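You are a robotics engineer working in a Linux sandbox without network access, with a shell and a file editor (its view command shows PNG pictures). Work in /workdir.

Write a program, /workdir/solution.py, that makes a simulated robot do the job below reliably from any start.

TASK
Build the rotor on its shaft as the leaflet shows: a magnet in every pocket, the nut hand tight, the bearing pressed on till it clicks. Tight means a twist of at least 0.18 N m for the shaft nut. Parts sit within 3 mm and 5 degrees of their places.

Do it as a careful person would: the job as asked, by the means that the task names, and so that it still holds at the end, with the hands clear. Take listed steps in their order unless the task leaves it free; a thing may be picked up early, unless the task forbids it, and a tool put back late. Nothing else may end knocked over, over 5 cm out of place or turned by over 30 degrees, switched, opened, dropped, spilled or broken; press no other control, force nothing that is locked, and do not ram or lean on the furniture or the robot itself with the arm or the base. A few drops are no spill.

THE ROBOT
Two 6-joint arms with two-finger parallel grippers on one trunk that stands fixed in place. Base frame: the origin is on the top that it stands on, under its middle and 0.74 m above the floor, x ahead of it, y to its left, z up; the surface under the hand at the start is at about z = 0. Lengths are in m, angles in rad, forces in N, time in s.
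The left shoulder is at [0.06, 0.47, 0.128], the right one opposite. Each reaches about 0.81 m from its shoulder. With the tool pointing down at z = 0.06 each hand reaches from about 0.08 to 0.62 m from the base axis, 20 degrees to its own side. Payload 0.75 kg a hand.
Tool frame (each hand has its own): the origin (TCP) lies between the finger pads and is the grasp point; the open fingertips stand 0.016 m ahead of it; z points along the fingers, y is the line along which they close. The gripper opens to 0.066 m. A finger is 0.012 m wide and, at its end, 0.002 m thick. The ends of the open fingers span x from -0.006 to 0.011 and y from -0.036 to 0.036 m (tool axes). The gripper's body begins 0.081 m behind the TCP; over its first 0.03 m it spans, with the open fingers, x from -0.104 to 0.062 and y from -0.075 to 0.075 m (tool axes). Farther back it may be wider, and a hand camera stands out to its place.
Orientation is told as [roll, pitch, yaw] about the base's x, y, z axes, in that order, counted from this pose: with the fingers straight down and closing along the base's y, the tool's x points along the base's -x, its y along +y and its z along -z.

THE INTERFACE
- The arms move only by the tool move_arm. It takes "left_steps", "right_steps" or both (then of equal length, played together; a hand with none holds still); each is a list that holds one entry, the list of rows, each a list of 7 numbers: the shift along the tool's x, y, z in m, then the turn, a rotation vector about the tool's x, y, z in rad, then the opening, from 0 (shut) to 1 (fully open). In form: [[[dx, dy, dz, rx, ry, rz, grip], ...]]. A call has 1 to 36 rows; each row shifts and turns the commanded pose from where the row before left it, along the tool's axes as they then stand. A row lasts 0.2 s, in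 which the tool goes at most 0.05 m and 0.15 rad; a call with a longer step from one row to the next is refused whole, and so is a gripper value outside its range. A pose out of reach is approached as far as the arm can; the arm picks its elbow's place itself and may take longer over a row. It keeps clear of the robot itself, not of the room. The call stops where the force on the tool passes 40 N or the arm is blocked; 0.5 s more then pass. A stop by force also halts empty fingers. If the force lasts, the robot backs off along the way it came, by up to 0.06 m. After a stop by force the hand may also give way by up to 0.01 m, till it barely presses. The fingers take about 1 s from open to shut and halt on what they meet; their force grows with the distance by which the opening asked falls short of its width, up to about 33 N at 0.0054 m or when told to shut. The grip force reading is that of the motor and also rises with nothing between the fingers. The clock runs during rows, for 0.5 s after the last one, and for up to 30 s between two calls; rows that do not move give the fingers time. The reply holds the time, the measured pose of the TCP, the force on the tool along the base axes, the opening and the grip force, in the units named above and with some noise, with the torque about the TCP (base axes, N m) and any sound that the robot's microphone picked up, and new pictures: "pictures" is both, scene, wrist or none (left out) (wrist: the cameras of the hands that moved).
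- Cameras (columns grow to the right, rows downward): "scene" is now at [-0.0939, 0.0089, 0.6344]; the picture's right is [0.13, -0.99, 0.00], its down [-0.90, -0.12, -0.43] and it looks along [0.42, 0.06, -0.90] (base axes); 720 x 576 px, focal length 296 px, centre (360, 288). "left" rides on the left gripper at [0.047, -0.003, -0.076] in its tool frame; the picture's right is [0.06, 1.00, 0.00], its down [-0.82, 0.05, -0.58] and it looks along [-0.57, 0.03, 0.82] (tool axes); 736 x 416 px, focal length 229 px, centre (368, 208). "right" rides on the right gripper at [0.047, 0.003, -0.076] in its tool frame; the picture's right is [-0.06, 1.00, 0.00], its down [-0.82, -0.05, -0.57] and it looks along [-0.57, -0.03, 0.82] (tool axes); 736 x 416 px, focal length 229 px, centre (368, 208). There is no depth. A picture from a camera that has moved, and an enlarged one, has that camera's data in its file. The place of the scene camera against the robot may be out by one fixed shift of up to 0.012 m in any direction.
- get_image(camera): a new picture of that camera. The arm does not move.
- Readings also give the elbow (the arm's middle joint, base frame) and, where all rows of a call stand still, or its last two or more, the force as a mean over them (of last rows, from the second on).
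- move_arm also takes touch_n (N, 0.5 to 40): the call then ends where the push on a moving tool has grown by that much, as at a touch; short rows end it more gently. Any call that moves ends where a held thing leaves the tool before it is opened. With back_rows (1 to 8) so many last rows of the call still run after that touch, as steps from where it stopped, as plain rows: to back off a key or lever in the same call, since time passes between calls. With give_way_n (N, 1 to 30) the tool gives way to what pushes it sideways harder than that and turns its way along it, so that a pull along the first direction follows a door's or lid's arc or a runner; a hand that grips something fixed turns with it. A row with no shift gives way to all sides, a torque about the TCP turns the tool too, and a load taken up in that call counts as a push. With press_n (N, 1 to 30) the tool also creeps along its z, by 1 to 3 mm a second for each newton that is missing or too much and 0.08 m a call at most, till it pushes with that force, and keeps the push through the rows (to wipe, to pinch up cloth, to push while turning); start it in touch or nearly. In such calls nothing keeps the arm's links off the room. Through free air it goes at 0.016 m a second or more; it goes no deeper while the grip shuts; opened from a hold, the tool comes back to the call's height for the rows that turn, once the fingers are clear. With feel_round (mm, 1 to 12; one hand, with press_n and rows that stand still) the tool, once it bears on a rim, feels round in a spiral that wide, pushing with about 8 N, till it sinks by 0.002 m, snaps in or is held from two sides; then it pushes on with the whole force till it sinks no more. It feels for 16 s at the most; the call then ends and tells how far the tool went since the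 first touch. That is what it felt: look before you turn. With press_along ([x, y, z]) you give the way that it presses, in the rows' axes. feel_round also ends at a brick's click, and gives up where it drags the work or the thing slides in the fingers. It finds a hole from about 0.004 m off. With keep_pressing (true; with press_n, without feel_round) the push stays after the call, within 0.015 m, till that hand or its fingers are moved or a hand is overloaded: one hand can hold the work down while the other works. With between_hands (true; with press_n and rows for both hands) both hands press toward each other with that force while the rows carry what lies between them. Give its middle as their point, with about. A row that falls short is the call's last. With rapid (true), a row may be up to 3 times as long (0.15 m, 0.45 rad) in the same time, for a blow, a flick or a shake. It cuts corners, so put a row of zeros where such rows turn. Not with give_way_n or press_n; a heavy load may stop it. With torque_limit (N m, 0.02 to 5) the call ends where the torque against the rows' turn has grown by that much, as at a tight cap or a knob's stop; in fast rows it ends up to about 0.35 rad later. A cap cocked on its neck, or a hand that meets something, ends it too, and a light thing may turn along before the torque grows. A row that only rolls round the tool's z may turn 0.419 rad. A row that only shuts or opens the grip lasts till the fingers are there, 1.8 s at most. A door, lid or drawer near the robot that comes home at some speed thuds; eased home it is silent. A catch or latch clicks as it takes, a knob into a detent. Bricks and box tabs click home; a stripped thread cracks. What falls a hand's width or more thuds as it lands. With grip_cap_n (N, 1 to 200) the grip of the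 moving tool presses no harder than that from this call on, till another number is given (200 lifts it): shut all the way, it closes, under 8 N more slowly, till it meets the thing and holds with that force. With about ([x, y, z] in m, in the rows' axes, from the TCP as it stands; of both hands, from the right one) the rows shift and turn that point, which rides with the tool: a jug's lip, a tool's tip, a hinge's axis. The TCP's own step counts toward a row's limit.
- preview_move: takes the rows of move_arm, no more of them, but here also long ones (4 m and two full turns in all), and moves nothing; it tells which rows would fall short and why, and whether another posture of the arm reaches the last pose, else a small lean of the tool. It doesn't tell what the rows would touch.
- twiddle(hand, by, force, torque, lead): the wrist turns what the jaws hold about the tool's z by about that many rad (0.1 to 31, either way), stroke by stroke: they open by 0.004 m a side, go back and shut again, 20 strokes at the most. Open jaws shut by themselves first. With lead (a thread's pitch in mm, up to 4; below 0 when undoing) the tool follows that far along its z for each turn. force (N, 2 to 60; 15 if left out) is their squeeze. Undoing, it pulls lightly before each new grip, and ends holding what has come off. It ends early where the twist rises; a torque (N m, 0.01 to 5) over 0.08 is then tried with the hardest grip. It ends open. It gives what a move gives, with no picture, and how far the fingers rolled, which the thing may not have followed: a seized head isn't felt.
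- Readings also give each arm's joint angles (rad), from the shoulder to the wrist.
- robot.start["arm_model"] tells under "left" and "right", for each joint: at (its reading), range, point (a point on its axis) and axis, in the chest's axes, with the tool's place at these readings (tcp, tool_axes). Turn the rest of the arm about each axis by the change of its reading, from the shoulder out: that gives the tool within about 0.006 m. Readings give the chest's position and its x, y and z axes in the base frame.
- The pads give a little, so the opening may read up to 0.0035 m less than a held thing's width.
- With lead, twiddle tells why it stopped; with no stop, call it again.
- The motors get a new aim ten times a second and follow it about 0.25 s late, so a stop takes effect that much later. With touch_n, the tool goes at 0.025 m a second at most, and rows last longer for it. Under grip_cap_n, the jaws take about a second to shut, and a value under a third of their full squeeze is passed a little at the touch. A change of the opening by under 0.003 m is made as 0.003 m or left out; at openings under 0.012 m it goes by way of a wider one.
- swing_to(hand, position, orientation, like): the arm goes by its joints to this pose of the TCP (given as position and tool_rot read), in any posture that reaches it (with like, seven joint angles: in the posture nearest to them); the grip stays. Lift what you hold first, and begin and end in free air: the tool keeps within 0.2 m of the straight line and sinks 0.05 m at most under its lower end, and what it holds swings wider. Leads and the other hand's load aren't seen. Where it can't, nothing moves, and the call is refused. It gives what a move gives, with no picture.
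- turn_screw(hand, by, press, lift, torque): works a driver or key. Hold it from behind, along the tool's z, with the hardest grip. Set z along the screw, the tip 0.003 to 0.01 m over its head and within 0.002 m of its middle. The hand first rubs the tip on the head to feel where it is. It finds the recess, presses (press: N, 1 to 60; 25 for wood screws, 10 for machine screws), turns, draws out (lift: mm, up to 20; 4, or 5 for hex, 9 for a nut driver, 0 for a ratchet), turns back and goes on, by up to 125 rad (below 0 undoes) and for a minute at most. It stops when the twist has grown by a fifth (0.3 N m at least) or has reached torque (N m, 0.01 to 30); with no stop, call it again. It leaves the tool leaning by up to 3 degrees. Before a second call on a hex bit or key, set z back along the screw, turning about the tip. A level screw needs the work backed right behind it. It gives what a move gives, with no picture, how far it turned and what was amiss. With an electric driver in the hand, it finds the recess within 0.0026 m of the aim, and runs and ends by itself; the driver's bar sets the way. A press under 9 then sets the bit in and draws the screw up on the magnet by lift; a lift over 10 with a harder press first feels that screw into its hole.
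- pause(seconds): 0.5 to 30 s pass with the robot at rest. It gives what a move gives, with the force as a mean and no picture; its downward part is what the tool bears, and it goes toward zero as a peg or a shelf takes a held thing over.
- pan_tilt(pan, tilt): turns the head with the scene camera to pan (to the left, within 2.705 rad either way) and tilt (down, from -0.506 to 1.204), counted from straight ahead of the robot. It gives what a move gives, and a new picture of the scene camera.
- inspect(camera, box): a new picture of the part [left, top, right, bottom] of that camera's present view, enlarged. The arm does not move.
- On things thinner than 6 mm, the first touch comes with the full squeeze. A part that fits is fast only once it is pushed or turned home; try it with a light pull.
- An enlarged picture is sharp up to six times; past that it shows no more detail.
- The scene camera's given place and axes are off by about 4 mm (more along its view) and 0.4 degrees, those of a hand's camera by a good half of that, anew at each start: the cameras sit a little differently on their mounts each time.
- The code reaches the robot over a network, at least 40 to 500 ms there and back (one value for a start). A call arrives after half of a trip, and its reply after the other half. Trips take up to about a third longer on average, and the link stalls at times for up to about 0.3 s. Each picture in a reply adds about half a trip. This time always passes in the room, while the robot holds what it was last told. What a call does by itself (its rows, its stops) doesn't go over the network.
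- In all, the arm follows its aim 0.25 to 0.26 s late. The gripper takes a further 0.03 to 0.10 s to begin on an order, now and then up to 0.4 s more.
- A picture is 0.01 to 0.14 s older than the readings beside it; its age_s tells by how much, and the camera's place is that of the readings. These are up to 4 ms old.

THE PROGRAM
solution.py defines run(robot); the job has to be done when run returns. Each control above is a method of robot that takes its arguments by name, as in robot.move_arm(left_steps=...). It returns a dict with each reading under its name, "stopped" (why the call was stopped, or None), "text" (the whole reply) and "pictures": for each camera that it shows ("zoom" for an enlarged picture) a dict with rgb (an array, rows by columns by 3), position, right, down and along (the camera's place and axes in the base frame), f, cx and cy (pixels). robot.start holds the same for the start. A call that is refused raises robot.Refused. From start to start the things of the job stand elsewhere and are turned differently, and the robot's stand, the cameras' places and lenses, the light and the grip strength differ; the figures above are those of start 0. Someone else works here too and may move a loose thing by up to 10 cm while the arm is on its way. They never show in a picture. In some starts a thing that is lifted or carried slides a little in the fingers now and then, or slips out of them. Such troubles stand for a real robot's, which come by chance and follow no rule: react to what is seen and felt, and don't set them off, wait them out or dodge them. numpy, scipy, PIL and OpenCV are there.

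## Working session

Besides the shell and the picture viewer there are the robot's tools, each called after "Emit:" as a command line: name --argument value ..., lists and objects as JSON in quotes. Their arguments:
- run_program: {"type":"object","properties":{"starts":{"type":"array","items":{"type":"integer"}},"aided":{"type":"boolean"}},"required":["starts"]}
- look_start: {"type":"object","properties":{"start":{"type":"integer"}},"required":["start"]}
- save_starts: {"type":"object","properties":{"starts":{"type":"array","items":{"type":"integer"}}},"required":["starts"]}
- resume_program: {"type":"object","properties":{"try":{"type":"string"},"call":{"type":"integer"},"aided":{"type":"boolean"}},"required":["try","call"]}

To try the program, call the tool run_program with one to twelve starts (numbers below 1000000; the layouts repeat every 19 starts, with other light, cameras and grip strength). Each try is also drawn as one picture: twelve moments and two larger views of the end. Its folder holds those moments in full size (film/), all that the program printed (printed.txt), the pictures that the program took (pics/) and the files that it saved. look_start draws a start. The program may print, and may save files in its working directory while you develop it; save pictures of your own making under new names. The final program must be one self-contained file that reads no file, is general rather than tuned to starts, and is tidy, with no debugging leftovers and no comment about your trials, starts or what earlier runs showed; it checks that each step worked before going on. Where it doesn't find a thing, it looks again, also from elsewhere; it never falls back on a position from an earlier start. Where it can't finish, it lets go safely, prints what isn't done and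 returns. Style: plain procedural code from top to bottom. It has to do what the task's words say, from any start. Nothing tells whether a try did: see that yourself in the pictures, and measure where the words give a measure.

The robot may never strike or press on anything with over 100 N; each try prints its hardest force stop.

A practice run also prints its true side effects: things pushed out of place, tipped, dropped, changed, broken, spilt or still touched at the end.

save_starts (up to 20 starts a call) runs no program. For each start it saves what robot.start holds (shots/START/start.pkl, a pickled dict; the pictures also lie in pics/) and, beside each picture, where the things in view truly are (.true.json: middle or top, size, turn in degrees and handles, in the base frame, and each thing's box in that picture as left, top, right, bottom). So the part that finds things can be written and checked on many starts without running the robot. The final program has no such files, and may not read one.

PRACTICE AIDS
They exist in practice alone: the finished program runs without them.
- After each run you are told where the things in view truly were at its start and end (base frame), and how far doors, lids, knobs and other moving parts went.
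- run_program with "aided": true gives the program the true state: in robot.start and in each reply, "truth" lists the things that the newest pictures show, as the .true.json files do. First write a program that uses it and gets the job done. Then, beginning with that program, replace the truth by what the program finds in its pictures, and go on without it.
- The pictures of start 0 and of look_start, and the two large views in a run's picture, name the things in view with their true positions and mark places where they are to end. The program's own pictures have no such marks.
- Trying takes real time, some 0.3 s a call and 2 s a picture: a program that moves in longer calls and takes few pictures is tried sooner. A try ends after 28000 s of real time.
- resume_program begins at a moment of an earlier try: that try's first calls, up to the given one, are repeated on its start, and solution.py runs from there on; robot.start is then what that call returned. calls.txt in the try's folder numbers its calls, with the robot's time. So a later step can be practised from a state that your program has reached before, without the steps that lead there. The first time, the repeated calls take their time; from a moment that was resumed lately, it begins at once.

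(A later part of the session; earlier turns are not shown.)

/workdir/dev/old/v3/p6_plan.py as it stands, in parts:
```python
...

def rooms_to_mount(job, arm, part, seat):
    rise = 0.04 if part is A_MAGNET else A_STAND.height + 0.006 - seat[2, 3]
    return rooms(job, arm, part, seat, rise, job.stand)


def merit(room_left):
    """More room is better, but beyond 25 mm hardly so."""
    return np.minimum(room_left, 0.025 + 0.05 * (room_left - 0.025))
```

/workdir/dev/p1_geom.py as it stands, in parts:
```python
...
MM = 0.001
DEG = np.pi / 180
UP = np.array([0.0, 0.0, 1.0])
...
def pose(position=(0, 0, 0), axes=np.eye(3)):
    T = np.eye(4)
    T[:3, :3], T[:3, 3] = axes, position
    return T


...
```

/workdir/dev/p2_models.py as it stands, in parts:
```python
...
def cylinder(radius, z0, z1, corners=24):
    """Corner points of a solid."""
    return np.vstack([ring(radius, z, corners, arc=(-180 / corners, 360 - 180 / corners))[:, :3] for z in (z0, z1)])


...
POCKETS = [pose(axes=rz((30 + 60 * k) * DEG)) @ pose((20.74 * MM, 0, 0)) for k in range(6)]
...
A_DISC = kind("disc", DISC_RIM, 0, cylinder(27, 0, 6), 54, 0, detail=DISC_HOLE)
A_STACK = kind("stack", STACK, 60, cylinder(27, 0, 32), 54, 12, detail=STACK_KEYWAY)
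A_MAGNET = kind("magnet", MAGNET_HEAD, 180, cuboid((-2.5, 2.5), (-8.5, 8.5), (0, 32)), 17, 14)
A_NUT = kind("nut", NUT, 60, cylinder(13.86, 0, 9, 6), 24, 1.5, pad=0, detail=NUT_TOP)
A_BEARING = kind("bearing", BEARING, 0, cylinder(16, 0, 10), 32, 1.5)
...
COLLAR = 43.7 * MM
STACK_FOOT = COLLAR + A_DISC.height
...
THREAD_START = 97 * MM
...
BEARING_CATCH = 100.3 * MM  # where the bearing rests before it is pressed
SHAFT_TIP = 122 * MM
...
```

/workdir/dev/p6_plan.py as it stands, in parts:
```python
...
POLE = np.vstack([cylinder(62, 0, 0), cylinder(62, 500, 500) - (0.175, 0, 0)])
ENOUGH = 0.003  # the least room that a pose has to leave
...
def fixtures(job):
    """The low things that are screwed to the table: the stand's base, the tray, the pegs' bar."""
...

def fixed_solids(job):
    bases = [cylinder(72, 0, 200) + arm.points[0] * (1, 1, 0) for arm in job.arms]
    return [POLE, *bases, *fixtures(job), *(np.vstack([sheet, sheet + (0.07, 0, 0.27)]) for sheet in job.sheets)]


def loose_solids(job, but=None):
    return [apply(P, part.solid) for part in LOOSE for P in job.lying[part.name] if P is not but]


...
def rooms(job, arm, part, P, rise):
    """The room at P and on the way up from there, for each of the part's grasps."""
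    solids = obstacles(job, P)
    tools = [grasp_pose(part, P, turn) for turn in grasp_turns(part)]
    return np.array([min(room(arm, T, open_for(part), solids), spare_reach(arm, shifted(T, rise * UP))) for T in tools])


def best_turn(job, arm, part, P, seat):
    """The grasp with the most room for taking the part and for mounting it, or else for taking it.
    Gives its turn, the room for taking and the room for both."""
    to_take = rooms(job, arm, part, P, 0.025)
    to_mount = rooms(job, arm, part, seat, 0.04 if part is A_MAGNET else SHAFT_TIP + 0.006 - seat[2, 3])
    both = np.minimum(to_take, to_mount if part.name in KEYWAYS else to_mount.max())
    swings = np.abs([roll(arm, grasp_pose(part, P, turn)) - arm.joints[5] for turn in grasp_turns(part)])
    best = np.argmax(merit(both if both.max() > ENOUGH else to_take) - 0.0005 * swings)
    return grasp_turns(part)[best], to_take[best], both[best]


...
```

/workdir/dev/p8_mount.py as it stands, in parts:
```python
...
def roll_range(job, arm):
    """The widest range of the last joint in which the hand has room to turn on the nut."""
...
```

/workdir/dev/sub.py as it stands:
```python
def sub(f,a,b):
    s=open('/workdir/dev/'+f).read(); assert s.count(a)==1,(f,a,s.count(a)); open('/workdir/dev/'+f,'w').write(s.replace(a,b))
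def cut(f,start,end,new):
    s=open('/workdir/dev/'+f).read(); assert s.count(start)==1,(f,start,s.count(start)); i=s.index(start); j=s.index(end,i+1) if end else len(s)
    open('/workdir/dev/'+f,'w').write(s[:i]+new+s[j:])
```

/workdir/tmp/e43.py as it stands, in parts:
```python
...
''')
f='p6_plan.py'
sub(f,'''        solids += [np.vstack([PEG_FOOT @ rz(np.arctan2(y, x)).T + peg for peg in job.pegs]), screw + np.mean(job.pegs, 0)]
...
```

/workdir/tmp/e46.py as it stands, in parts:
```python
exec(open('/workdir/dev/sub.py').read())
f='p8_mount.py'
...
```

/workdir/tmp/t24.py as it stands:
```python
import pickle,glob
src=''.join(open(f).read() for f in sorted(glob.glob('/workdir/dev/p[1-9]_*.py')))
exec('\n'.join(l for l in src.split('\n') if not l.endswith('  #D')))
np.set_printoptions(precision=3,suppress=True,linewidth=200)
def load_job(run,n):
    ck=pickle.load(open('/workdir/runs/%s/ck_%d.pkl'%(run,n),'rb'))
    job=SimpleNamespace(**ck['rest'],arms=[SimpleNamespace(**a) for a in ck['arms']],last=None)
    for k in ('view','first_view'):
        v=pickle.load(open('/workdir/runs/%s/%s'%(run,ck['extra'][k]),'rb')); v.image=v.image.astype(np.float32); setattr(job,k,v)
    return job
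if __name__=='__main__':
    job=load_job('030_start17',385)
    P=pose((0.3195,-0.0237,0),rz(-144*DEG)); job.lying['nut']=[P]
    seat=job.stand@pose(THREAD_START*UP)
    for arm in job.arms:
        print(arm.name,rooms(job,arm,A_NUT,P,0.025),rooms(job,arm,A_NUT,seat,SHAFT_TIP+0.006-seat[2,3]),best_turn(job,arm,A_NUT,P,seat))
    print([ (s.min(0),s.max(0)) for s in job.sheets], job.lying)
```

View /workdir/runs/042_start1001/film.png

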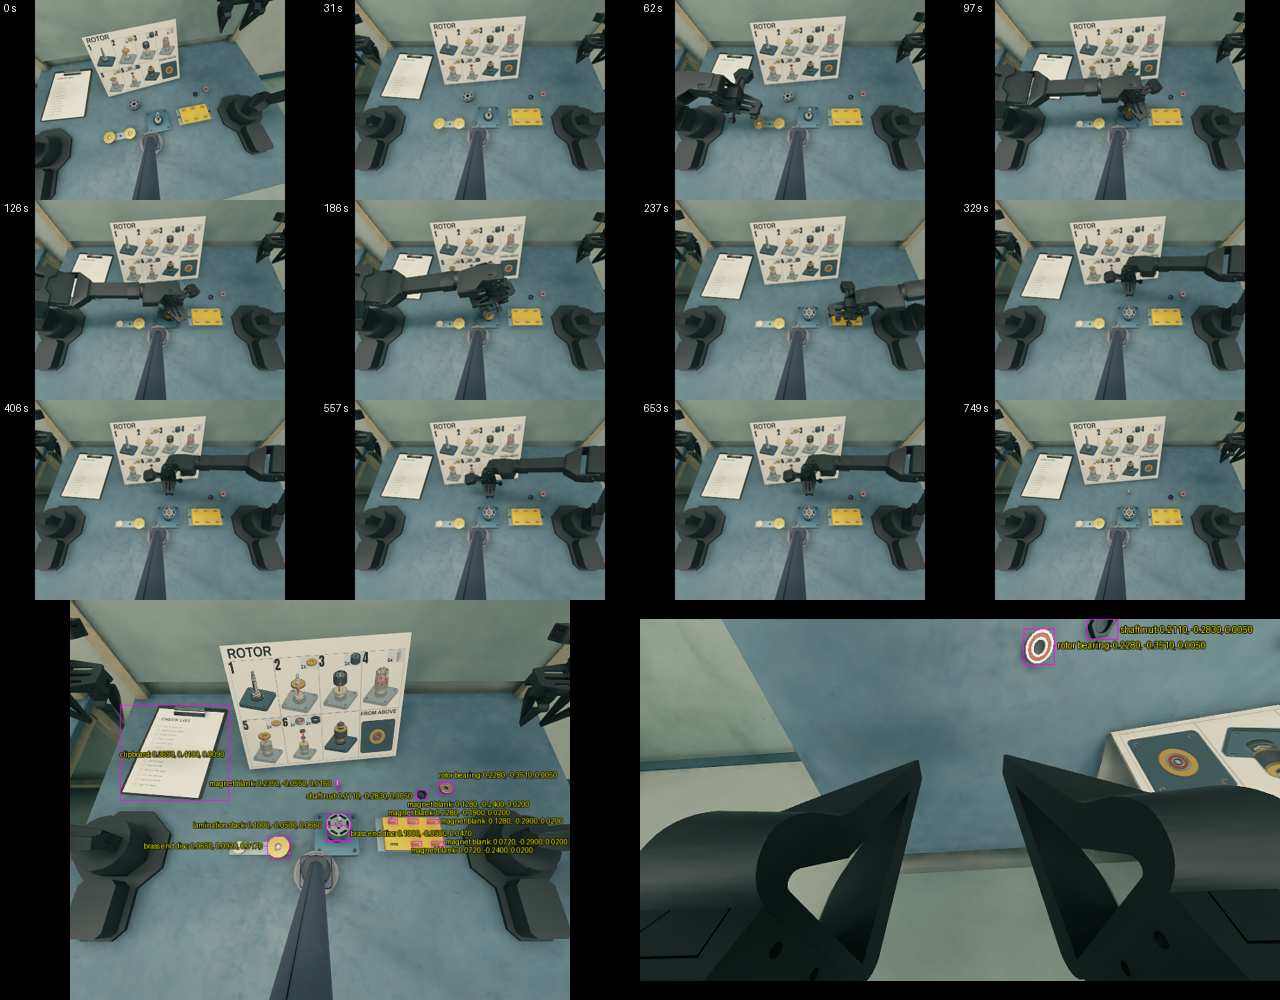

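```bash
cd /workdir; grep -E 'scene|calib|stand |put at|=====|>>' runs/043_start1001/log.txt | cut -c1-170 | head -36; cat > tmp/t34.py <<'E'
__name__='x'
exec(open('/workdir/tmp/t24.py').read())
import os,sys
def table(run):
    cks=sorted(int(f.split('_')[-1][:-4]) for f in glob.glob('/workdir/runs/%s/ck_*.pkl'%run))
    job=load_job(run,cks[2]); print(run,'stand',(job.stand[:2,3]/MM).round(),[(a.shift/MM).round() for a in job.arms])
    for k,T in enumerate(POCKETS):
        seat=job.stand@pose(STACK_FOOT*UP)@T
        print('  ',k,(seat[:2,3]/MM).round(),[(rooms(job,a,A_MAGNET,seat,0.04)/MM).round(1).tolist() for a in job.arms])
    return job
job=table('043_start1001'); table('040_start108'); table('040_start107')
E
python3 tmp/t34.py
```

```text
[ 10     5s]   locate stand ['0.92 [ 89.9 -41.6   0.9   0. ]', '0.22 [44.  86.3  0.5 36.6]', '0.15 [-7.8 -1.1  0.3  2.1]', '0.11 [ 115.2 -248.7   -0.4   24.3]']
[ 10     5s] scene stand [array([ 89.9, -41.6,   0.9,   0. ,   0.1])] 0.5s
[ 10     5s] scene tray [array([  91.4, -233.6,   -2.6,    0. ,    0.1])] 0.7s
[ 10     5s] scene disc [array([ 55.8, 101.1,  11.5,  -0. ,   0.1]), array([ 55.9, 197.8,  10.8,   0. ,   0.2])] 0.2s
[ 10     5s] scene stack [array([196.8,  63.6,  -1.1,  20.9,   0.1])] 1.3s
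[ 10     5s] scene bearing [array([ 218.4, -342.7,   -0.1,   -0. ,    0. ])] 0.6s
[ 10     5s] scene nut [array([ 201.3, -275.1,    0.2,   36.8,    0. ])] 0.8s
[ 13    14s] calib right miss [ 4.6  -9.41  0.39  0.23  1.15  0.9 ] offsets [ 1.49  1.2  -1.38 -1.09  0.39  2.48] [-3.69  4.4   0.11]
[ 15    17s] calib right miss [ 0.72  0.95  0.65 -0.17  0.33  0.02] offsets [ 0.87  0.56 -0.53 -1.26  0.04  1.89] [-8.63  7.25  0.05]
[ 17    21s] calib right miss [ 0.31  0.04  0.75  0.1  -0.31 -0.01] offsets [ 0.7   0.47 -0.43 -1.11  0.09  1.69] [-8.78  8.05 -0.24]
[ 19    24s] calib right miss [ 0.26  0.34  0.18 -0.12  0.19 -0.03] offsets [ 0.62  0.3  -0.14 -1.17 -0.1   1.62] [-9.44  8.75  0.19]
[ 24    34s] calib left miss [25.41  3.92 -1.87  1.84 -1.87  0.7 ] offsets [ 1.27 -0.78  0.97  1.95 -1.93 -0.54] [-1.73  5.54 -0.21]
[ 26    37s] calib left miss [-0.55 -3.42  0.03 -0.13  0.16  0.02] offsets [-0.67  0.33 -0.64  1.86 -1.4   1.42] [-17.75  10.16   0.22]
[ 28    40s] calib left miss [ 0.05  0.52 -0.37  0.26 -0.11 -0.03] offsets [-0.73  0.43 -0.82  1.87 -1.38  1.47] [-18.22  10.88   0.06]
[ 30    43s] calib left miss [ 0.23 -0.74 -0.02  0.03 -0.03  0.15] offsets [-0.73  0.29 -0.43  1.87 -1.67  1.51] [-18.13  10.41   0.96]
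[ 30    43s] stand [  89.9  -41.6    0.  -180.     0. ]
[ 30    43s] ===== first disc checkpoint 30
[ 77   117s] ===== stack checkpoint 77
[121   194s] ===== magnet 1 checkpoint 121
[139   219s] put at [223.9 -44.2  29.7 -51.1 179.9] [224. -48.   0.  90.   0.]
[172   267s] put at [223.9 -44.6  28.9 166.1 179.9] [224. -48.   0.  90.   0.]
[202   309s] put at [223.9 -45.1  29.3 105.7 179.9] [224. -48.   0.  90.   0.]
[233   352s] put at [223.9 -45.2  30.   36.6 180. ] [224. -48.   0.  90.   0.]
[264   395s] put at [223.9 -44.4  29.9  96.8 179.8] [224. -48.   0.  90.   0.]
[293   436s] put at [223.8 -44.4  29.4  39.6 179.5] [224. -48.   0.  90.   0.]
[322   477s] put at [223.9 -45.1  30.7  24.  179.9] [224. -48.   0.  90.   0.]
[353   520s] put at [ 223.8  -44.7   31.2 -156.1  179.8] [224. -48.   0.  90.   0.]
[384   562s] put at [223.9 -44.8  29.6 169.8 179.9] [224. -48.   0.  90.   0.]
[416   606s] put at [223.9 -45.3  30.7  87.8 179.9] [224. -48.   0.  90.   0.]
[447   649s] put at [223.9 -43.9  31.8 105.  179.6] [224. -48.   0.  90.   0.]
[475   687s] put at [223.8 -44.4  31.3 -12.6 179.6] [224. -48.   0.  90.   0.]
043_start1001 stand [ 90. -42.] [array([-18.,  10.,   1.]), array([-9.,  9.,  0.])]
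   0 [ 72. -52.] [[-5.4, -0.2], [-5.4, -0.2]]
   1 [ 90. -62.] [[13.6, -12.7], [-5.3, 11.0]]
   2 [108. -52.] [[24.9, 0.6], [24.9, 0.6]]
   3 [108. -31.] [[24.9, 24.8], [24.9, 24.8]]
   4 [ 90. -21.] [[-12.2, 6.9], [6.7, -6.0]]
   5 [ 72. -31.] [[-34.4, 5.0], [-34.4, 5.0]]
040_start108 stand [110. -55.] [array([ 6., -3.,  1.]), array([ 6., -4.,  1.])]
   0 [ 92. -65.] [[15.5, 20.7], [15.5, 20.7]]
   1 [110. -76.] [[19.9, -8.0], [-1.8, 24.8]]
   2 [128. -65.] [[24.9, 23.3], [24.9, 23.3]]
   3 [128. -45.] [[24.9, 24.8], [24.9, 24.8]]
   4 [110. -34.] [[-7.1, 24.8], [24.9, -3.0]]
   5 [ 92. -44.] [[-14.6, 24.8], [-14.6, 24.8]]
040_start107 stand [105.   1.] [array([1., 2., 1.]), array([7., 1., 1.])]
   0 [87. -9.] [[-1.3, 23.5], [-1.3, 23.5]]
   1 [105. -19.] [[21.4, -12.6], [-3.3, 21.2]]
   2 [123.  -9.] [[24.9, 18.0], [24.9, 18.0]]
   3 [123.  12.] [[24.9, 17.1], [24.9, 17.1]]
   4 [105.  22.] [[-11.7, 21.2], [21.1, -4.2]]
   5 [87. 12.] [[0.6, 22.7], [0.6, 22.7]]
```

```bash
cd /workdir; cat > tmp/e47.py <<'E'
exec(open('/workdir/dev/sub.py').read())
f='p6_plan.py'
cut(f,'def fixed_solids(job):','\n\ndef loose_solids','''def fixed_solids(job):
    """The robot's pole and shoulders, shifted as the calibration has it, the fixtures, and the sheets."""
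    shift = np.mean([arm.shift for arm in job.arms], 0) * (1, 1, 0)
    bases = [cylinder(72, 0, 200) + arm.points[0] * (1, 1, 0) + shift for arm in job.arms]
    sheets = [np.vstack([sheet, sheet + (0.07, 0, 0.27)]) for sheet in job.sheets]
    return [POLE + shift, *bases, *fixtures(job), *sheets]
''')
sub(f,'''def best_turn(job, arm, part, P, seat):''','''def rooms_to_mount(job, arm, part, seat):
    """The room at the seat for each of the part's grasps. Where the seat is a little tight
    for both hands, the best that can be had counts as enough."""
    rise = 0.04 if part is A_MAGNET else SHAFT_TIP + 0.006 - seat[2, 3]
    by_hand = {hand.name: rooms(job, hand, part, seat, rise) for hand in job.arms}
    return by_hand[arm.name] + np.clip(2 * ENOUGH - np.max(list(by_hand.values())), 0, 0.015)


def best_turn(job, arm, part, P, seat):''')
sub(f,'''    to_mount = rooms(job, arm, part, seat, 0.04 if part is A_MAGNET else SHAFT_TIP + 0.006 - seat[2, 3])
''','''    to_mount = rooms_to_mount(job, arm, part, seat)
''')
E
python3 tmp/e47.py; cat > tmp/t35.py <<'E'
__name__='x'
exec(open('/workdir/tmp/t24.py').read())
import os,sys,time
rows=[]
for d in sorted(glob.glob('/workdir/runs/03[479]_*')+glob.glob('/workdir/runs/04[03]_*')):
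    run=os.path.basename(d)
    cks=sorted(int(f.split('_')[-1][:-4]) for f in glob.glob(d+'/ck_*.pkl'))
    if len(cks)<3: continue
    try: job=load_job(run,cks[2])
    except Exception as e: continue
    for a in job.arms: a.barred=[]
    true=np.round(job.stand[:2,3]/0.05)*0.05
    sh=np.mean([a.shift for a in job.arms],0)[:2]
    worst=[]
    for k,T in enumerate(POCKETS):
        seat=job.stand@pose(STACK_FOOT*UP)@T
        worst.append(max(rooms(job,a,A_MAGNET,seat,0.04).max() for a in job.arms))
    oth=[max(rooms(job,a,p,job.stand@pose(z*UP),SHAFT_TIP+0.006-z).max() for a in job.arms) for p,z in ((A_DISC,COLLAR),(A_STACK,STACK_FOOT),(A_NUT,THREAD_START),(A_BEARING,BEARING_CATCH))]
    rr=max(np.ptp(roll_range(job,a)) for a in job.arms)/DEG
    rows.append((min(worst),run,(true/MM).round(),((job.stand[:2,3]-true-sh)/MM).round(),(np.array(oth)/MM).round(),round(rr)))
e=np.array([r[3] for r in rows]); print(len(rows),'shift error',e.mean(0),e.std(0),np.abs(e).max(0))
for r in sorted(rows,key=lambda r:r[0])[:12]: print('%.1f'%(r[0]/MM),*r[1:])
print('min others',np.min([r[4] for r in rows],0),'min roll',min(r[5] for r in rows))
E
timeout 550 python3 tmp/t35.py
```

```text
48 shift error [ 0.583 -0.833] [3.941 1.612] [8. 4.]
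13.6 039_start89 [100. -50.] [ 3. -2.] [12. 27. 30. 43.] 330
13.9 043_start1001 [100. -50.] [ 4. -1.] [12. 27. 30. 43.] 330
14.0 037_start89 [100. -50.] [ 4. -2.] [12. 27. 30. 43.] 330
14.5 040_start108 [100. -50.] [ 4. -1.] [12. 27. 30. 43.] 330
17.3 040_start107 [100.   0.] [ 1. -0.] [12. 27. 30. 43.] 235
17.6 034_start69 [100.   0.] [1. 0.] [12. 27. 30. 43.] 235
18.1 037_start88 [100.   0.] [2. 0.] [12. 27. 30. 43.] 235
24.8 039_start105 [150. -50.] [ 1. -1.] [12. 27. 30. 43.] 330
24.8 039_start97 [150. 100.] [ 6. -0.] [12. 27. 30. 43.] 330
24.8 034_start28 [150. -50.] [-1. -2.] [12. 27. 30. 43.] 330
24.8 034_start65 [200. -50.] [ 2. -2.] [12. 27. 30. 43.] 330
24.8 034_start66 [150. -50.] [-1. -2.] [12. 27. 30. 43.] 330
min others [12. 27. 30. 43.] min roll 235
```

```bash
cd /workdir; ls dev; cat dev/build.sh; wc -l dev/p*.py; ls runs | tail -20
```

```text
build.sh
check.py
dbg.py
debug.py
exp.sh
lg.sh
lib.py
looks.py
old
p1_geom.py
p2_models.py
p3_vision.py
p4_arm.py
p5_look.py
p6_plan.py
p7_handle.py
p8_mount.py
p9_a_astray.py
p9_z_run.py
rl.sh
show.py
sub.py
sum.sh
#!/bin/bash
# usage: build.sh            debug build
#        build.sh clean      final build
#        build.sh RUN CALL   debug build that resumes from a checkpoint
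cd /workdir
if [ "$1" = clean ]; then cat dev/p[1-9]_*.py | grep -v '  #D$' > solution.py
else
  cat dev/p[1-9]_*.py dev/debug.py > solution.py
  [ -n "$1" ] && echo "RESUME = '/workdir/runs/$1/ck_$2.pkl'" >> solution.py
fi
python3 -m py_compile solution.py
  111 dev/p1_geom.py
  176 dev/p2_models.py
  221 dev/p3_vision.py
  295 dev/p4_arm.py
  155 dev/p5_look.py
  216 dev/p6_plan.py
  153 dev/p7_handle.py
  266 dev/p8_mount.py
  249 dev/p9_a_astray.py
  123 dev/p9_z_run.py
 1965 total
040_start96
041_start107
041_start117
041_start118
041_start119
041_start120
041_start121
042_start1000
042_start1001
042_start1002
042_start1003
042_start1004
042_start1005
042_start1006
042_start1007
042_start1008
042_start1009
042_start1010
042_start1011
043_start1001
```

```bash
cd /workdir; ls -la runs/043_start1001 | head -20; tail -30 runs/043_start1001/printed.txt; dev/build.sh clean; cat solution.py | sed -n 1,520p
```

```text
total 24516
drwxr-xr-x   4 agent agent     4096 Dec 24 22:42 .
drwxr-xr-x 188 agent agent     4096 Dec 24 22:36 ..
-rw-r--r--   1 agent agent    10175 Jan  1  1970 calls.txt
-rw-r--r--   1 agent agent  2271982 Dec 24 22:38 ck_121.pkl
-rw-r--r--   1 agent agent  2269930 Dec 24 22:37 ck_30.pkl
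-rw-r--r--   1 agent agent  2270956 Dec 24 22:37 ck_77.pkl
drwxr-xr-x   2 agent agent     4096 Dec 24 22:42 film
-rw-r--r--   1 agent agent  1221697 Jan  1  1970 film.png
-rw-r--r--   1 agent agent    32504 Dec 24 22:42 log.txt
-rw-r--r--   1 agent agent  1411485 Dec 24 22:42 meta.pkl
drwxr-xr-x   2 agent agent     4096 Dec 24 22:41 pics
-rw-r--r--   1 agent agent      177 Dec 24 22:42 printed.txt
-rw-r--r--   1 agent agent   539252 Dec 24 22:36 scene_010.jpg
-rw-r--r--   1 agent agent    98557 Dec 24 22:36 solution.py
-rw-r--r--   1 agent agent 14932094 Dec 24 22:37 view_10.pkl
Not done: magnet 1, magnet 2, magnet 3, magnet 4, magnet 5, magnet 6, second disc, nut, tightening the nut, bearing, pressing the bearing - the magnet does not get to its place
"""Builds the rotor on its shaft: disc, stack, six magnets, disc, nut, bearing.

The things are found by fitting their outlines to the head camera's picture. Each arm is calibrated by
looking at the shaft's stand. Then each part is seen again from close by, gripped, seen in the hand,
mounted, and checked in its place. A part that has been moved or has fallen is searched for and stood up.
"""
from contextlib import suppress
from itertools import permutations, product
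from types import SimpleNamespace

import cv2
import numpy as np
from scipy.optimize import least_squares
from scipy.spatial import ConvexHull
from scipy.spatial.transform import Rotation


class Trouble(Exception):
    """Something that keeps the job from being finished."""


class Slipped(Exception):
    """The part has left the fingers."""


# ---------------------------------------------------------------- geometry
# A pose is a 4 x 4 matrix. A part's frame has its origin in the middle of its underside.

MM = 0.001
DEG = np.pi / 180
UP = np.array([0.0, 0.0, 1.0])
FINGERS_DOWN = np.diag([-1.0, 1.0, -1.0])
FULL_GAP = 0.066
TIPS = 0.0163  # from the TCP on to the fingertips
WRIST = 0.2  # from the TCP back to the wrist
STRETCH = 0.6  # the farthest that the wrist goes from the shoulder
CRUISE = 0.175  # the TCP's height on the way, clear of the shaft with any part in the hand


def rot(vector):
    return Rotation.from_rotvec(vector).as_matrix()


def rotvec(matrix):
    return Rotation.from_matrix(matrix[:3, :3]).as_rotvec()


def rz(angle):
    c, s = np.cos(angle), np.sin(angle)
    return np.array([[c, -s, 0], [s, c, 0], [0, 0, 1.0]])


def pose(position=(0, 0, 0), axes=np.eye(3)):
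    T = np.eye(4)
    T[:3, :3], T[:3, 3] = axes, position
    return T


def inv(T):
    return pose(-T[:3, :3].T @ T[:3, 3], T[:3, :3].T)


def apply(T, points):
    return np.asarray(points) @ T[:3, :3].T + T[:3, 3]


def shifted(T, shift):
    return pose(T[:3, 3] + shift, T[:3, :3])


def nudged(T, change):
    """The pose shifted by change[:3] and turned about its own origin by change[3:]."""
    return pose(T[:3, 3] + change[:3], rot(change[3:]) @ T[:3, :3])


def difference(A, B):
    """The change that nudges B onto A."""
    return np.r_[A[:3, 3] - B[:3, 3], rotvec(A[:3, :3] @ B[:3, :3].T)]


def heading(T):
    return np.arctan2(T[1, 0] - T[0, 1], T[0, 0] + T[1, 1])


def lean(T):
    return np.arccos(np.clip(T[2, 2], -1, 1))


def wrap(angle, period=2 * np.pi):
    return (angle + period / 2) % period - period / 2


def norm(vectors):
    return np.linalg.norm(vectors, axis=-1)


def unit(vectors):
    return vectors / np.maximum(norm(vectors), 1e-12)[..., None]


def grid(half, step, heights=(0.0,)):
    """Shifts that fill a level square."""
    side = np.arange(-round(half / step), round(half / step) + 1) * step
    return np.stack(np.meshgrid(side, side, heights), -1).reshape(-1, 3)


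# The part of the table that is searched, in square cells.
CELL = 0.16
CELLS = np.array([(x, y, 0) for x in np.arange(-0.04, 0.5, CELL) for y in np.arange(-0.4, 0.41, CELL)])


# ---------------------------------------------------------------- outlines of the parts (sizes in mm)
# An outline has a row for each sample of an edge: its point, its tangent, the side from which it
# is seen, and the colour that grows outward across it (zero where any contrast will do).

ANY = np.zeros(3)
DARK = np.array([0.58, 0.58, 0.58])
YELLOW = np.array([-0.6, -0.2, 0.8])
RED = np.array([-0.8, 0.6, 0.2])


def level_edge(points, tangents, z, seen, colour):
    count = len(points)
    tangents = np.c_[tangents, np.zeros(count)]
    outward = np.cross(tangents, UP)
    side = {"top": np.tile(UP, (count, 1)), "near": outward, "far": -outward}[seen]
    return np.c_[points * MM, np.full(count, z * MM), tangents, side, np.tile(colour, (count, 1))]


def ring(radius, z, count, seen="top", colour=ANY, at=(0, 0), arc=(0, 360)):
    a = (arc[0] + (np.arange(count) + 0.5) / count * (arc[1] - arc[0])) * DEG
    return level_edge(radius * np.c_[np.cos(a), np.sin(a)] + at, np.c_[-np.sin(a), np.cos(a)], z, seen, colour)


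def chain(corners, z, step, seen="top", colour=ANY):
    """Straight level edges from corner to corner, counterclockwise."""
    edges = []
    for a, b in zip(np.array(corners[:-1], float), np.array(corners[1:], float)):
        along = np.linspace(0, 1, max(2, round(norm(b - a) / step)) + 2)[1:-1, None]
        edges.append(level_edge(a + along * (b - a), np.tile(unit(b - a), (len(along), 1)), z, seen, colour))
    return np.vstack(edges)


def rectangle(hx, hy, z, step, seen="top", colour=ANY, at=(0, 0)):
    return chain(np.array([(hx, -hy), (hx, hy), (-hx, hy), (-hx, -hy), (hx, -hy)]) + at, z, step, seen, colour)


def hexagon(radius, z, step, seen="top", colour=ANY):
    a = np.arange(7) * 60 * DEG
    return chain(radius * np.c_[np.cos(a), np.sin(a)], z, step, seen, colour)


def segment(a, b, count, side, colour=ANY):
    a, b = np.array(a) * MM, np.array(b) * MM
    along = np.linspace(0, 1, count + 2)[1:-1, None]
    return np.c_[a + along * (b - a), np.tile(np.r_[unit(b - a), side, colour], (count, 1))]


def placed(T, edges):
    R = T[:3, :3]
    return np.c_[apply(T, edges[:, :3]), edges[:, 3:6] @ R.T, edges[:, 6:9] @ R.T, edges[:, 9:]]


def repeated(edges, count):
    return np.vstack([placed(pose(axes=rz(2 * np.pi * k / count)), edges) for k in range(count)])


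def box_edges(half, step):
    """The edges of a standing box, each of them once for either of its faces."""
    edges, axes = [], np.diag(half)
    for (face, across, along), side, end in product(permutations(axes), (1, -1), (1, -1)):
        middle = side * face + end * across + axes[2]
        edges.append(segment(middle - along, middle + along, round(2 * norm(along) / step), side * unit(face)))
    return np.vstack(edges)


def cylinder(radius, z0, z1, corners=24):
    """Corner points of a solid."""
    return np.vstack([ring(radius, z, corners, arc=(-180 / corners, 360 - 180 / corners))[:, :3] for z in (z0, z1)])


def cuboid(xs, ys, zs):
    return np.stack(np.meshgrid(xs, ys, zs), -1).reshape(-1, 3) * MM


# The key and all keyways point along their part's x.
STAND_BASE = np.vstack([
    rectangle(54.4, 54.4, 11.7, 9, "far"), rectangle(55, 55, 0, 9, "near"),
    repeated(np.vstack([ring(4.35, 15.2, 14, "far", DARK, (43, 43)), ring(4.35, 12, 14, "near", DARK, (43, 43))]), 4),
    ring(23.9, 12, 36, "near", DARK), ring(23.9, 23.6, 36, "far", DARK)])
STAND_TIP = np.vstack([ring(5.02, 120.5, 24), ring(3.9, 122.1, 16, "near"), ring(6.04, 109.3, 20, "near")])
STAND = np.vstack([STAND_BASE, ring(13, 43.2, 24), STAND_TIP])
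STAND_SOLIDS = [(23.5, 12, 24), (17, 26, 33), (13, 34, 43), (9, 44, 98), (6.5, 99, 109), (5.5, 110, 122)]

TRAY = np.vstack([rectangle(42, 72, 13, 9, "far", YELLOW), rectangle(42, 72, 3, 9, "near", YELLOW)])
TRAY_PLATE = cuboid((-44, 44), (-90, 90), (0, 3))
PEG_FOOT = cuboid((-28, 28), (-16, 16), (0, 3))
TRAY_SLOTS = [pose((x * MM, y * MM, 4 * MM)) for y in (50, 0, -50) for x in (-28, 28)]

DISC_RIM = np.vstack([ring(27, 5.4, 60, "far", YELLOW), ring(27, 0.6, 60, "near", YELLOW)])
DISC_NOTCH = [(8, -2.9), (10.95, -2.9), (10.95, 2.9), (8, 2.9)]
DISC_HOLE = np.vstack([
    edges for z, seen in ((5.45, "near"), (0.26, "far"))
    for edges in (chain(DISC_NOTCH, z, 0.5, seen, -YELLOW), ring(8.33, z, 30, seen, -YELLOW, arc=(25, 335)))])
DISC_KEYWAY = np.vstack([
    DISC_HOLE[DISC_HOLE[:, 0] > 8 * MM], chain([(8.3, -2.95), (11.3, -2.95), (11.3, 2.95), (8.3, 2.95)], 5.6, 0.7)])

STACK_POCKETS = placed(pose(axes=rz(30 * DEG)), repeated(rectangle(2.73, 8.76, 32, 2.2, "top", DARK, (20.74, 0)), 6))
STACK_KEYWAY = chain([(8, -2.62), (10.75, -2.62), (10.75, 2.62), (8, 2.62)], 32, 0.9, "top", DARK)
STACK = np.vstack([
    ring(27, 32, 48), ring(27, 0, 36, "near"), STACK_POCKETS, ring(8.18, 32, 20, "top", DARK, arc=(25, 335))])

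NUT = np.vstack([hexagon(13.86, 8.25, 1.6, "far", DARK), hexagon(13.86, 0.75, 1.6, "near", DARK), ring(8.25, 8.25, 30)])
NUT_TOP = hexagon(13, 9, 1.6, "near", DARK)
NUT_CROWN = np.vstack([hexagon(13.86, 8.25, 1.6, "far", DARK), NUT_TOP])

BEARING = np.vstack([ring(16, 9.2, 36, "far"), ring(12.93, 10, 48, "top", RED), ring(9.17, 10, 36, "top", -RED)])

MAGNET_END = rectangle(2.5, 8.5, 31.5, 1)
MAGNET_HEAD = np.vstack([
    MAGNET_END, repeated(segment((2, -8, 32), (2, 8, 32), 14, (1, 0, 0)), 2),
    *(repeated(segment((2.1, y, 13), (2.1, y, 31.5), 10, (1, 0, 0)), 2) for y in (8.5, -8.5))])
MAGNET_BOX = placed(pose(0.25 * MM * UP), box_edges((2.25, 8.25, 15.75), 1.2))
MAGNET_FACES = repeated(np.vstack([
    *(segment((2.5, y, 0), (2.5, y, 32), 14, (1, 0, 0)) for y in np.linspace(-6.8, 6.8, 7)),
    segment((0, 8.5, 0), (0, 8.5, 32), 28, (0, 1, 0)),
    segment((0, 0, 32), (0, 8, 32), 7, UP), segment((0, 0, 0), (0, 8, 0), 7, -UP)]), 2)
POCKETS = [pose(axes=rz((30 + 60 * k) * DEG)) @ pose((20.74 * MM, 0, 0)) for k in range(6)]


def finger_edges(gap):
    """The fingertips' outline as the hand's camera sees it, in the tool's frame."""
    edges = []
    for side in (1, -1):
        y = side * gap / 2 / MM
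        corners = [(14.53, y + side * 14.6, -13.7), (8.48, y + side * 1.25, 16.3),
                   (8.48, y, 16.3), (-1.42, y, 16.3), (-8.17, y, -23.7)]
        for k in (0, 2, 3):
            a, b = corners[k:k + 2][::side]
            edges.append(segment(a, b, 14, (0, 0, -1), DARK))
    return np.vstack(edges)


def finger_solids(gap):
    """Corner points of each finger, in the tool's frame."""
    sections = [((-1.7, 8.7), 2, 16.5), ((-8.5, 15), 15.5, -14), ((-20, 27), 27, -50), ((-24, 26), 27, -68)]
    return [np.vstack([cuboid(xs, side * (gap / 2 / MM + np.array([0, thick])), [z]) for xs, thick, z in sections])
            for side in (1, -1)]


def kind(name, outline, period, solid, width=0, tips=0, pad=3.5, detail=np.zeros((0, 12))):
    """period: the turn after which the outline repeats (degrees, 0 if round). width: across the grip.
    tips: the fingertips' height over the underside. pad: the part's place along the tool's x.
    detail: more edges, for a close look."""
    return SimpleNamespace(name=name, outline=outline, period=period, solid=solid, radius=norm(solid[:, :2]).max(),
                           height=solid[:, 2].max(), width=width * MM, tips=tips * MM, pad=pad * MM, detail=detail)


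A_STAND = kind("stand", STAND_BASE, 90, cuboid((-55, 55), (-55, 55), (0, 12)))
A_TRAY = kind("tray", TRAY, 180, cuboid((-42, 42), (-72, 72), (0, 13.5)))
A_DISC = kind("disc", DISC_RIM, 0, cylinder(27, 0, 6), 54, 0, detail=DISC_HOLE)
A_STACK = kind("stack", STACK, 60, cylinder(27, 0, 32), 54, 12, detail=STACK_KEYWAY)
A_MAGNET = kind("magnet", MAGNET_HEAD, 180, cuboid((-2.5, 2.5), (-8.5, 8.5), (0, 32)), 17, 14)
A_NUT = kind("nut", NUT, 60, cylinder(13.86, 0, 9, 6), 24, 1.5, pad=0, detail=NUT_TOP)
A_BEARING = kind("bearing", BEARING, 0, cylinder(16, 0, 10), 32, 1.5)
LOOSE = (A_DISC, A_STACK, A_MAGNET, A_NUT, A_BEARING)
ANY_WAY = {  # outlines that hold however the part lies, and whatever it lies on
    "disc": np.vstack([DISC_RIM, DISC_HOLE[norm(DISC_HOLE[:, :2]) < 8.4 * MM]]) * np.repeat((1, 0), (9, 3)),
    "stack": np.vstack([ring(27, 32, 48), ring(27, 31.8, 48, "near"), ring(27, 0, 48, "near"), ring(8.18, 32, 20)]),
    "magnet": MAGNET_BOX,
    "nut": np.vstack([NUT, NUT_TOP]) * np.repeat((1, 0), (9, 3)),
    "bearing": np.vstack([BEARING, ring(16, 0.8, 36, "near")])}
KEYWAYS = {"disc": DISC_KEYWAY, "stack": STACK_KEYWAY}

# Heights over the table.
PEG = 14 * MM
COLLAR = 43.7 * MM
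STACK_FOOT = COLLAR + A_DISC.height
STACK_TOP = STACK_FOOT + A_STACK.height
NUT_SEAT = STACK_TOP + A_DISC.height
THREAD_START = 97 * MM
BEARING_SEAT = 98.5 * MM
BEARING_CATCH = 100.3 * MM  # where the bearing rests before it is pressed
SHAFT_TIP = 122 * MM
PITCH = 1.5 * MM


# ---------------------------------------------------------------- finding outlines in pictures


def camera_pose(picture):
    axes = np.c_[picture["right"], picture["down"], picture["along"]]
    return pose(picture["position"], Rotation.from_matrix(axes).as_matrix())


def make_view(picture, camera):
    """A picture with its camera's pose. Square roots of the colours even out dark and light."""
    image = cv2.GaussianBlur(np.sqrt(picture["rgb"].astype(np.float32) * 255), (0, 0), 0.8)
    return SimpleNamespace(image=image, camera=camera, f=picture["f"], hidden=np.zeros(image.shape[:2], np.uint8),
                           centre=np.array([picture["cx"], picture["cy"]]) - 0.5)


def to_pixels(view, points):
    """Pixels of points that are given in the camera's frame."""
    return points[..., :2] / np.maximum(points[..., 2:], 0.004) * view.f + view.centre


def project(view, points):
    return to_pixels(view, apply(inv(view.camera), points))


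def sample(image, pixels):
    pixels = pixels.astype(np.float32)
    return cv2.remap(image, pixels[..., 0], pixels[..., 1], cv2.INTER_LINEAR, borderMode=cv2.BORDER_REPLICATE)


def hide(view, points, margin=2):
    """Marks what a convex solid covers in the view."""
    hull = cv2.convexHull(np.round(project(view, points)).astype(np.int32))
    cv2.fillConvexPoly(view.hidden, hull, 1)
    cv2.polylines(view.hidden, [hull], True, 1, 2 * margin + 1)


def unshaded(view, T, edges, solids):
    """The samples that the part's own upright cylinders (radius, foot, top) leave in sight."""
    P = edges[:, :3] / MM
    ray = apply(inv(T), view.camera[:3, 3]) / MM - P
    keep = np.ones(len(P), bool)
    for radius, foot, top in solids:
        nearest = -np.sum(P[:, :2] * ray[:, :2], 1) / np.sum(ray[:, :2] ** 2, 1)
        along = np.clip(nearest, (foot - P[:, 2]) / ray[:, 2], (top - P[:, 2]) / ray[:, 2])
        keep &= (P[:, 2] > foot + 0.3) | (norm(P[:, :2] + along[:, None] * ray[:, :2]) > radius)
    return edges[keep]


def facing_samples(view, T, edges):
    """Of the samples that face the camera: point in the camera's frame, pixel, outward normal, colour."""
    E = placed(inv(view.camera) @ T, edges)
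    E = E[(np.sum(E[:, 6:9] * unit(E[:, :3]), 1) < -0.04) & (E[:, 2] > 0.02)]
    pixels = to_pixels(view, E[:, :3])
    tangent = unit(to_pixels(view, E[:, :3] + 1e-4 * E[:, 3:6]) - pixels)
    return E[:, :3], pixels, np.c_[-tangent[:, 1], tangent[:, 0]], E[:, 9:]


def in_sight(view, pixels):
    size = np.array(view.hidden.shape[::-1])
    u, v = np.clip(np.round(pixels), 0, size - 1).astype(int).T
    return np.all((pixels > 3) & (pixels < size - 4), 1) & (view.hidden[v, u] == 0)


def nearest_edges(view, pixels, normals, colours, reach, spread):
    """How far along each normal the likeliest edge lies (px), and its contrast (0 for none)."""
    steps = np.arange(-np.ceil(reach) - 1, np.ceil(reach) + 1.1, 0.5)
    across = pixels[:, None] + steps[:, None] * normals[:, None]
    tangents = np.c_[normals[:, 1], -normals[:, 0]][:, None]
    profile = np.mean([sample(view.image, across + k * spread * tangents) for k in (-1, -0.5, 0, 0.5, 1)], 0)
    slope = profile[:, 2:] - profile[:, :-2]
    slope = np.where(colours.any(1)[:, None], np.einsum("nkc,nc->nk", slope, colours), norm(slope))
    before, here, after, steps = slope[:, :-2], slope[:, 1:-1], slope[:, 2:], steps[2:-2]
    peak = (here >= before) & (here > after) & (here > 2)
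    score = peak * np.sqrt(np.abs(here)) * np.exp(-(steps / reach) ** 2)
    best = np.arange(len(pixels)), score.argmax(1)
    bend = np.minimum(before[best] - 2 * here[best] + after[best], -1e-6)
    offset = steps[best[1]] + np.clip(0.25 * (before[best] - after[best]) / bend, -0.5, 0.5)
    return offset, here[best] * peak[best]


def measure(view, T, edges, reach):
    """For the samples in sight: offset to the picture's edge (m), its contrast, how the offset
    changes with a nudge of the pose, and the size of a pixel there."""
    points, pixels, normals, colours = facing_samples(view, T, edges)
    seen = in_sight(view, pixels)
    if seen.sum() < 3:
        return np.zeros(0), np.zeros(0), np.zeros((0, 6)), MM
    points, pixels, normals, colours = points[seen], pixels[seen], normals[seen], colours[seen]
    pixel = np.median(points[:, 2]) / view.f
    spread = np.clip(0.5 * MM / pixel, 1, 4)
    offset, contrast = nearest_edges(view, pixels, normals, colours, max(reach / pixel, 1.8), spread)
    way = np.c_[normals, -np.sum(normals * points[:, :2], 1) / points[:, 2]] * (view.f * pixel / points[:, 2:])
    way = way @ view.camera[:3, :3].T
    return offset * pixel, contrast, np.c_[way, np.cross(apply(view.camera, points) - T[:3, 3], way)], pixel


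def support(view, T, edges):
    """The share of the samples in sight that lie on an edge of the picture, and their number."""
    offset, contrast, _, pixel = measure(view, T, edges, 0.7 * MM)
    good = (contrast > 2.8) & (np.abs(offset) < max(0.35 * MM, pixel))
    return (good.mean() if len(good) else 0.0), len(good)


def closeness(view, T, edges):
    """Like the support, but finer: 1 where all samples lie exactly on clear edges."""
    offset, contrast, _, _ = measure(view, T, edges, 0.5 * MM)
    return np.sum(np.minimum(contrast / 8, 1) * np.exp(-(offset / (0.3 * MM)) ** 2)) / max(len(offset), 1)


def certainty(view, T, edges):
    """Like the closeness, but high only if the edges on every side are there, and most of them in sight."""
    _, pixels, normals, _ = facing_samples(view, T, edges)
    offset, contrast, _, _ = measure(view, T, edges, 0.5 * MM)
    if len(offset) < 10:
        return 0.0
    seen = in_sight(view, pixels)
    outward = (normals * np.sign(np.sum(normals * (pixels - pixels.mean(0)), 1))[:, None])[seen]
    alike = np.exp(12 * (outward @ outward.T - 1))
    good = alike @ (np.minimum(contrast / 8, 1) * np.exp(-(offset / (0.45 * MM)) ** 4)) / alike.sum(1)
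    return np.exp(np.average(np.log(good + 0.02), weights=1 / alike.sum(1))) * min(1, 1.5 * seen.mean())


def fit(views, T, edges, doubt, reaches=(2.5, 1.6, 1.0, 0.6, 0.5)):
    """Refines a part's pose in one view or a list of them. doubt: how far it may be off, for
    the shift along (mm) and the turn about (degrees) the base's axes. reaches: in mm."""
    expected, firmness = T, np.diag(1 / (np.array(doubt) * np.repeat([MM, DEG], 3)) ** 2)
    for reach in reaches:
        measures = [measure(view, T, edges, reach * MM) for view in np.atleast_1d(views)]
        offset, contrast, J = (np.concatenate([entry[k] for entry in measures]) for k in range(3))
        scatter = max(0.25 * reach * MM, 0.6 * max(entry[3] for entry in measures))
        away, change = difference(T, expected), np.zeros(6)
        for _ in range(6):
            weight = np.minimum(contrast / 8, 1) / (scatter ** 2 + (offset - J @ change) ** 2) / 3
            change = np.linalg.solve(J.T @ (weight[:, None] * J) + firmness, J.T @ (weight * offset) - firmness @ away)
        T = nudged(T, change)
    return T


def edge_maps(view, scale, colours):
    """For each colour and each of 16 directions, how clearly such an edge runs through each pixel."""
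    image = cv2.resize(view.image, None, fx=scale, fy=scale, interpolation=cv2.INTER_AREA)
    gx, gy = (cv2.Sobel(image, cv2.CV_32F, *order) / 8 for order in ((1, 0), (0, 1)))
    hidden = cv2.resize(view.hidden, image.shape[1::-1], interpolation=cv2.INTER_NEAREST) > 0
    maps = np.zeros((len(colours), 16) + image.shape[:2], np.float32)
    for k in range(16):
        c, s = float(np.cos(k * np.pi / 8)), float(np.sin(k * np.pi / 8))
        across, along = c * gx + s * gy, c * gy - s * gx
        for i, colour in enumerate(colours.astype(np.float32)):
            slope = across @ colour - np.abs(along @ colour) if colour.any() else norm(across) - norm(along)
            clarity = np.where(hidden, 0, np.maximum(slope, 0) / (np.abs(slope) + 4)).astype(np.float32)
            maps[i, k] = cv2.blur(cv2.dilate(clarity, np.ones((3, 3))), (3, 3))
    maps[:, :, hidden] = 0.2
    maps[..., [0, -1], :] = maps[..., [0, -1]] = 0.1
    return maps


def match_scores(view, poses, edges, shifts, pixel):
    """How well the outline lies on the picture's edges, for each pose with each shift."""
    camera = inv(view.camera)
    depth = np.median(apply(camera, [T[:3, 3] for T in poses])[:, 2])
    scale = min(1.0, max(depth, 0.08) / view.f / pixel)
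    colours = np.unique(edges[:, 9:], axis=0)
    maps = edge_maps(view, scale, colours)
    height, width = maps.shape[2:]
    steps = np.float32(camera[:3, :3] @ shifts.T)
    f, cx, cy = np.float32(np.r_[view.f, view.centre + 0.5] * scale)
    scores = np.zeros((len(poses), len(shifts)), np.float32)
    for row, T in enumerate(poses):
        points, _, normals, wanted = facing_samples(view, T, edges)
        ways = np.round(np.arctan2(normals[:, 1], normals[:, 0]) * 8 / np.pi).astype(int) % 16
        layers = np.int32(norm(wanted[:, None] - colours).argmin(1) * 16 + ways)[:, None]
        x, y, z = np.float32(points.T[:, :, None]) + steps[:, None]
        zoom = f / np.maximum(z, 0.004)
        u, v = np.int32(np.clip(x * zoom + cx, 0, width - 1)), np.int32(np.clip(y * zoom + cy, 0, height - 1))
        scores[row] = maps.take((layers * height + v) * width + u).sum(0) / max(len(points), 1)
    return scores


def best_places(views, poses, edges, shifts, pixel, count=1, apart=0.02):
    """Tries each pose with each shift in one view or a list of them, at a coarseness of pixel (m).
    Gives the best results that lie apart from each other."""
    scores = sum(match_scores(view, poses, edges, shifts, pixel) for view in np.atleast_1d(views)) + 1
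    places, found = np.array([T[:3, 3] for T in poses]), []
    while len(found) < count and scores.any():
        i, k = np.unravel_index(scores.argmax(), scores.shape)
        found.append(shifted(poses[i], shifts[k]))
        scores[norm(places[:, None] + shifts - found[-1][:3, 3]) < apart] = 0
    return found


def turned(T, angles):
    """The pose turned about its own z by each of the angles (degrees)."""
    return [T @ pose(axes=rz(a * DEG)) for a in angles]


def thinned(edges, count):
    return edges[::max(1, len(edges) // count)]


def locate(view, part, centres, half, pixel, count):
    """Looks for a part that lies level within half of any of the centres.
    Gives (support, pose) for so many of its likeliest places, best first."""
    turns = np.linspace(0, part.period, int(part.period * DEG * part.radius / (2.5 * pixel)) + 1, endpoint=False)
    poses = [T for centre in centres for T in turned(pose(centre), turns)]
    apart = 1.2 * part.radius if len(centres) > 1 else 0.0025
    found = []
    for T in best_places(view, poses, thinned(part.outline, 110), grid(half, pixel), pixel, count, apart):
        edges = unshaded(view, T, part.outline, STAND_SOLIDS if part is A_STAND else [])
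        T = fit(view, T, edges, (5, 5, 2, 0.3, 0.3, 10), np.maximum(np.array([2, 1.5, 1, 0.6, 0.4]) * pixel / MM, 0.5))
        share, seen = support(view, T, edges)
        found.append((share * min(1, 2 * seen / max(1, len(facing_samples(view, T, edges)[0]))), T))
    return sorted(found, key=lambda entry: -entry[0])


def closest_fit(view, poses, edges, shifts, doubt):
    """Of all these poses with all these small shifts, the one that fits best once it is refined."""
    starts = best_places(view, poses, thinned(edges, 110), shifts, 0.0006, 10, 0.0021)
    fits = [fit(view, T, edges, doubt, (1.3, 0.9, 0.6, 0.5, 0.4)) for T in starts]
    return max(fits, key=lambda T: closeness(view, T, edges))


# ---------------------------------------------------------------- the arms
# The motors' readings are off by an angle at each joint. "Read" poses are in the robot's terms,
# all others are true ones. Each joint trails its command, by a lag that is learnt for either way.

FRICTION = np.array([3, 10, 5, 3, 4, 4]) * 1e-3
LOADED = np.array([8, 45, 45, 30, 20, 15]) * 1e-3  # the most that a load adds to the lag
FINEST = np.array([0.8, 3, 1.2, 1.5, 1.5, 4]) * 1e-3  # a joint isn't asked to turn by less
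STIFFNESS = np.array([150, 200, 170, 60, 80, 7])  # N m for each rad of lag


def read_pose(reply, name):
    axes = Rotation.from_euler("xyz", reply[name + "_tool_rot"]).as_matrix() @ FINGERS_DOWN
```

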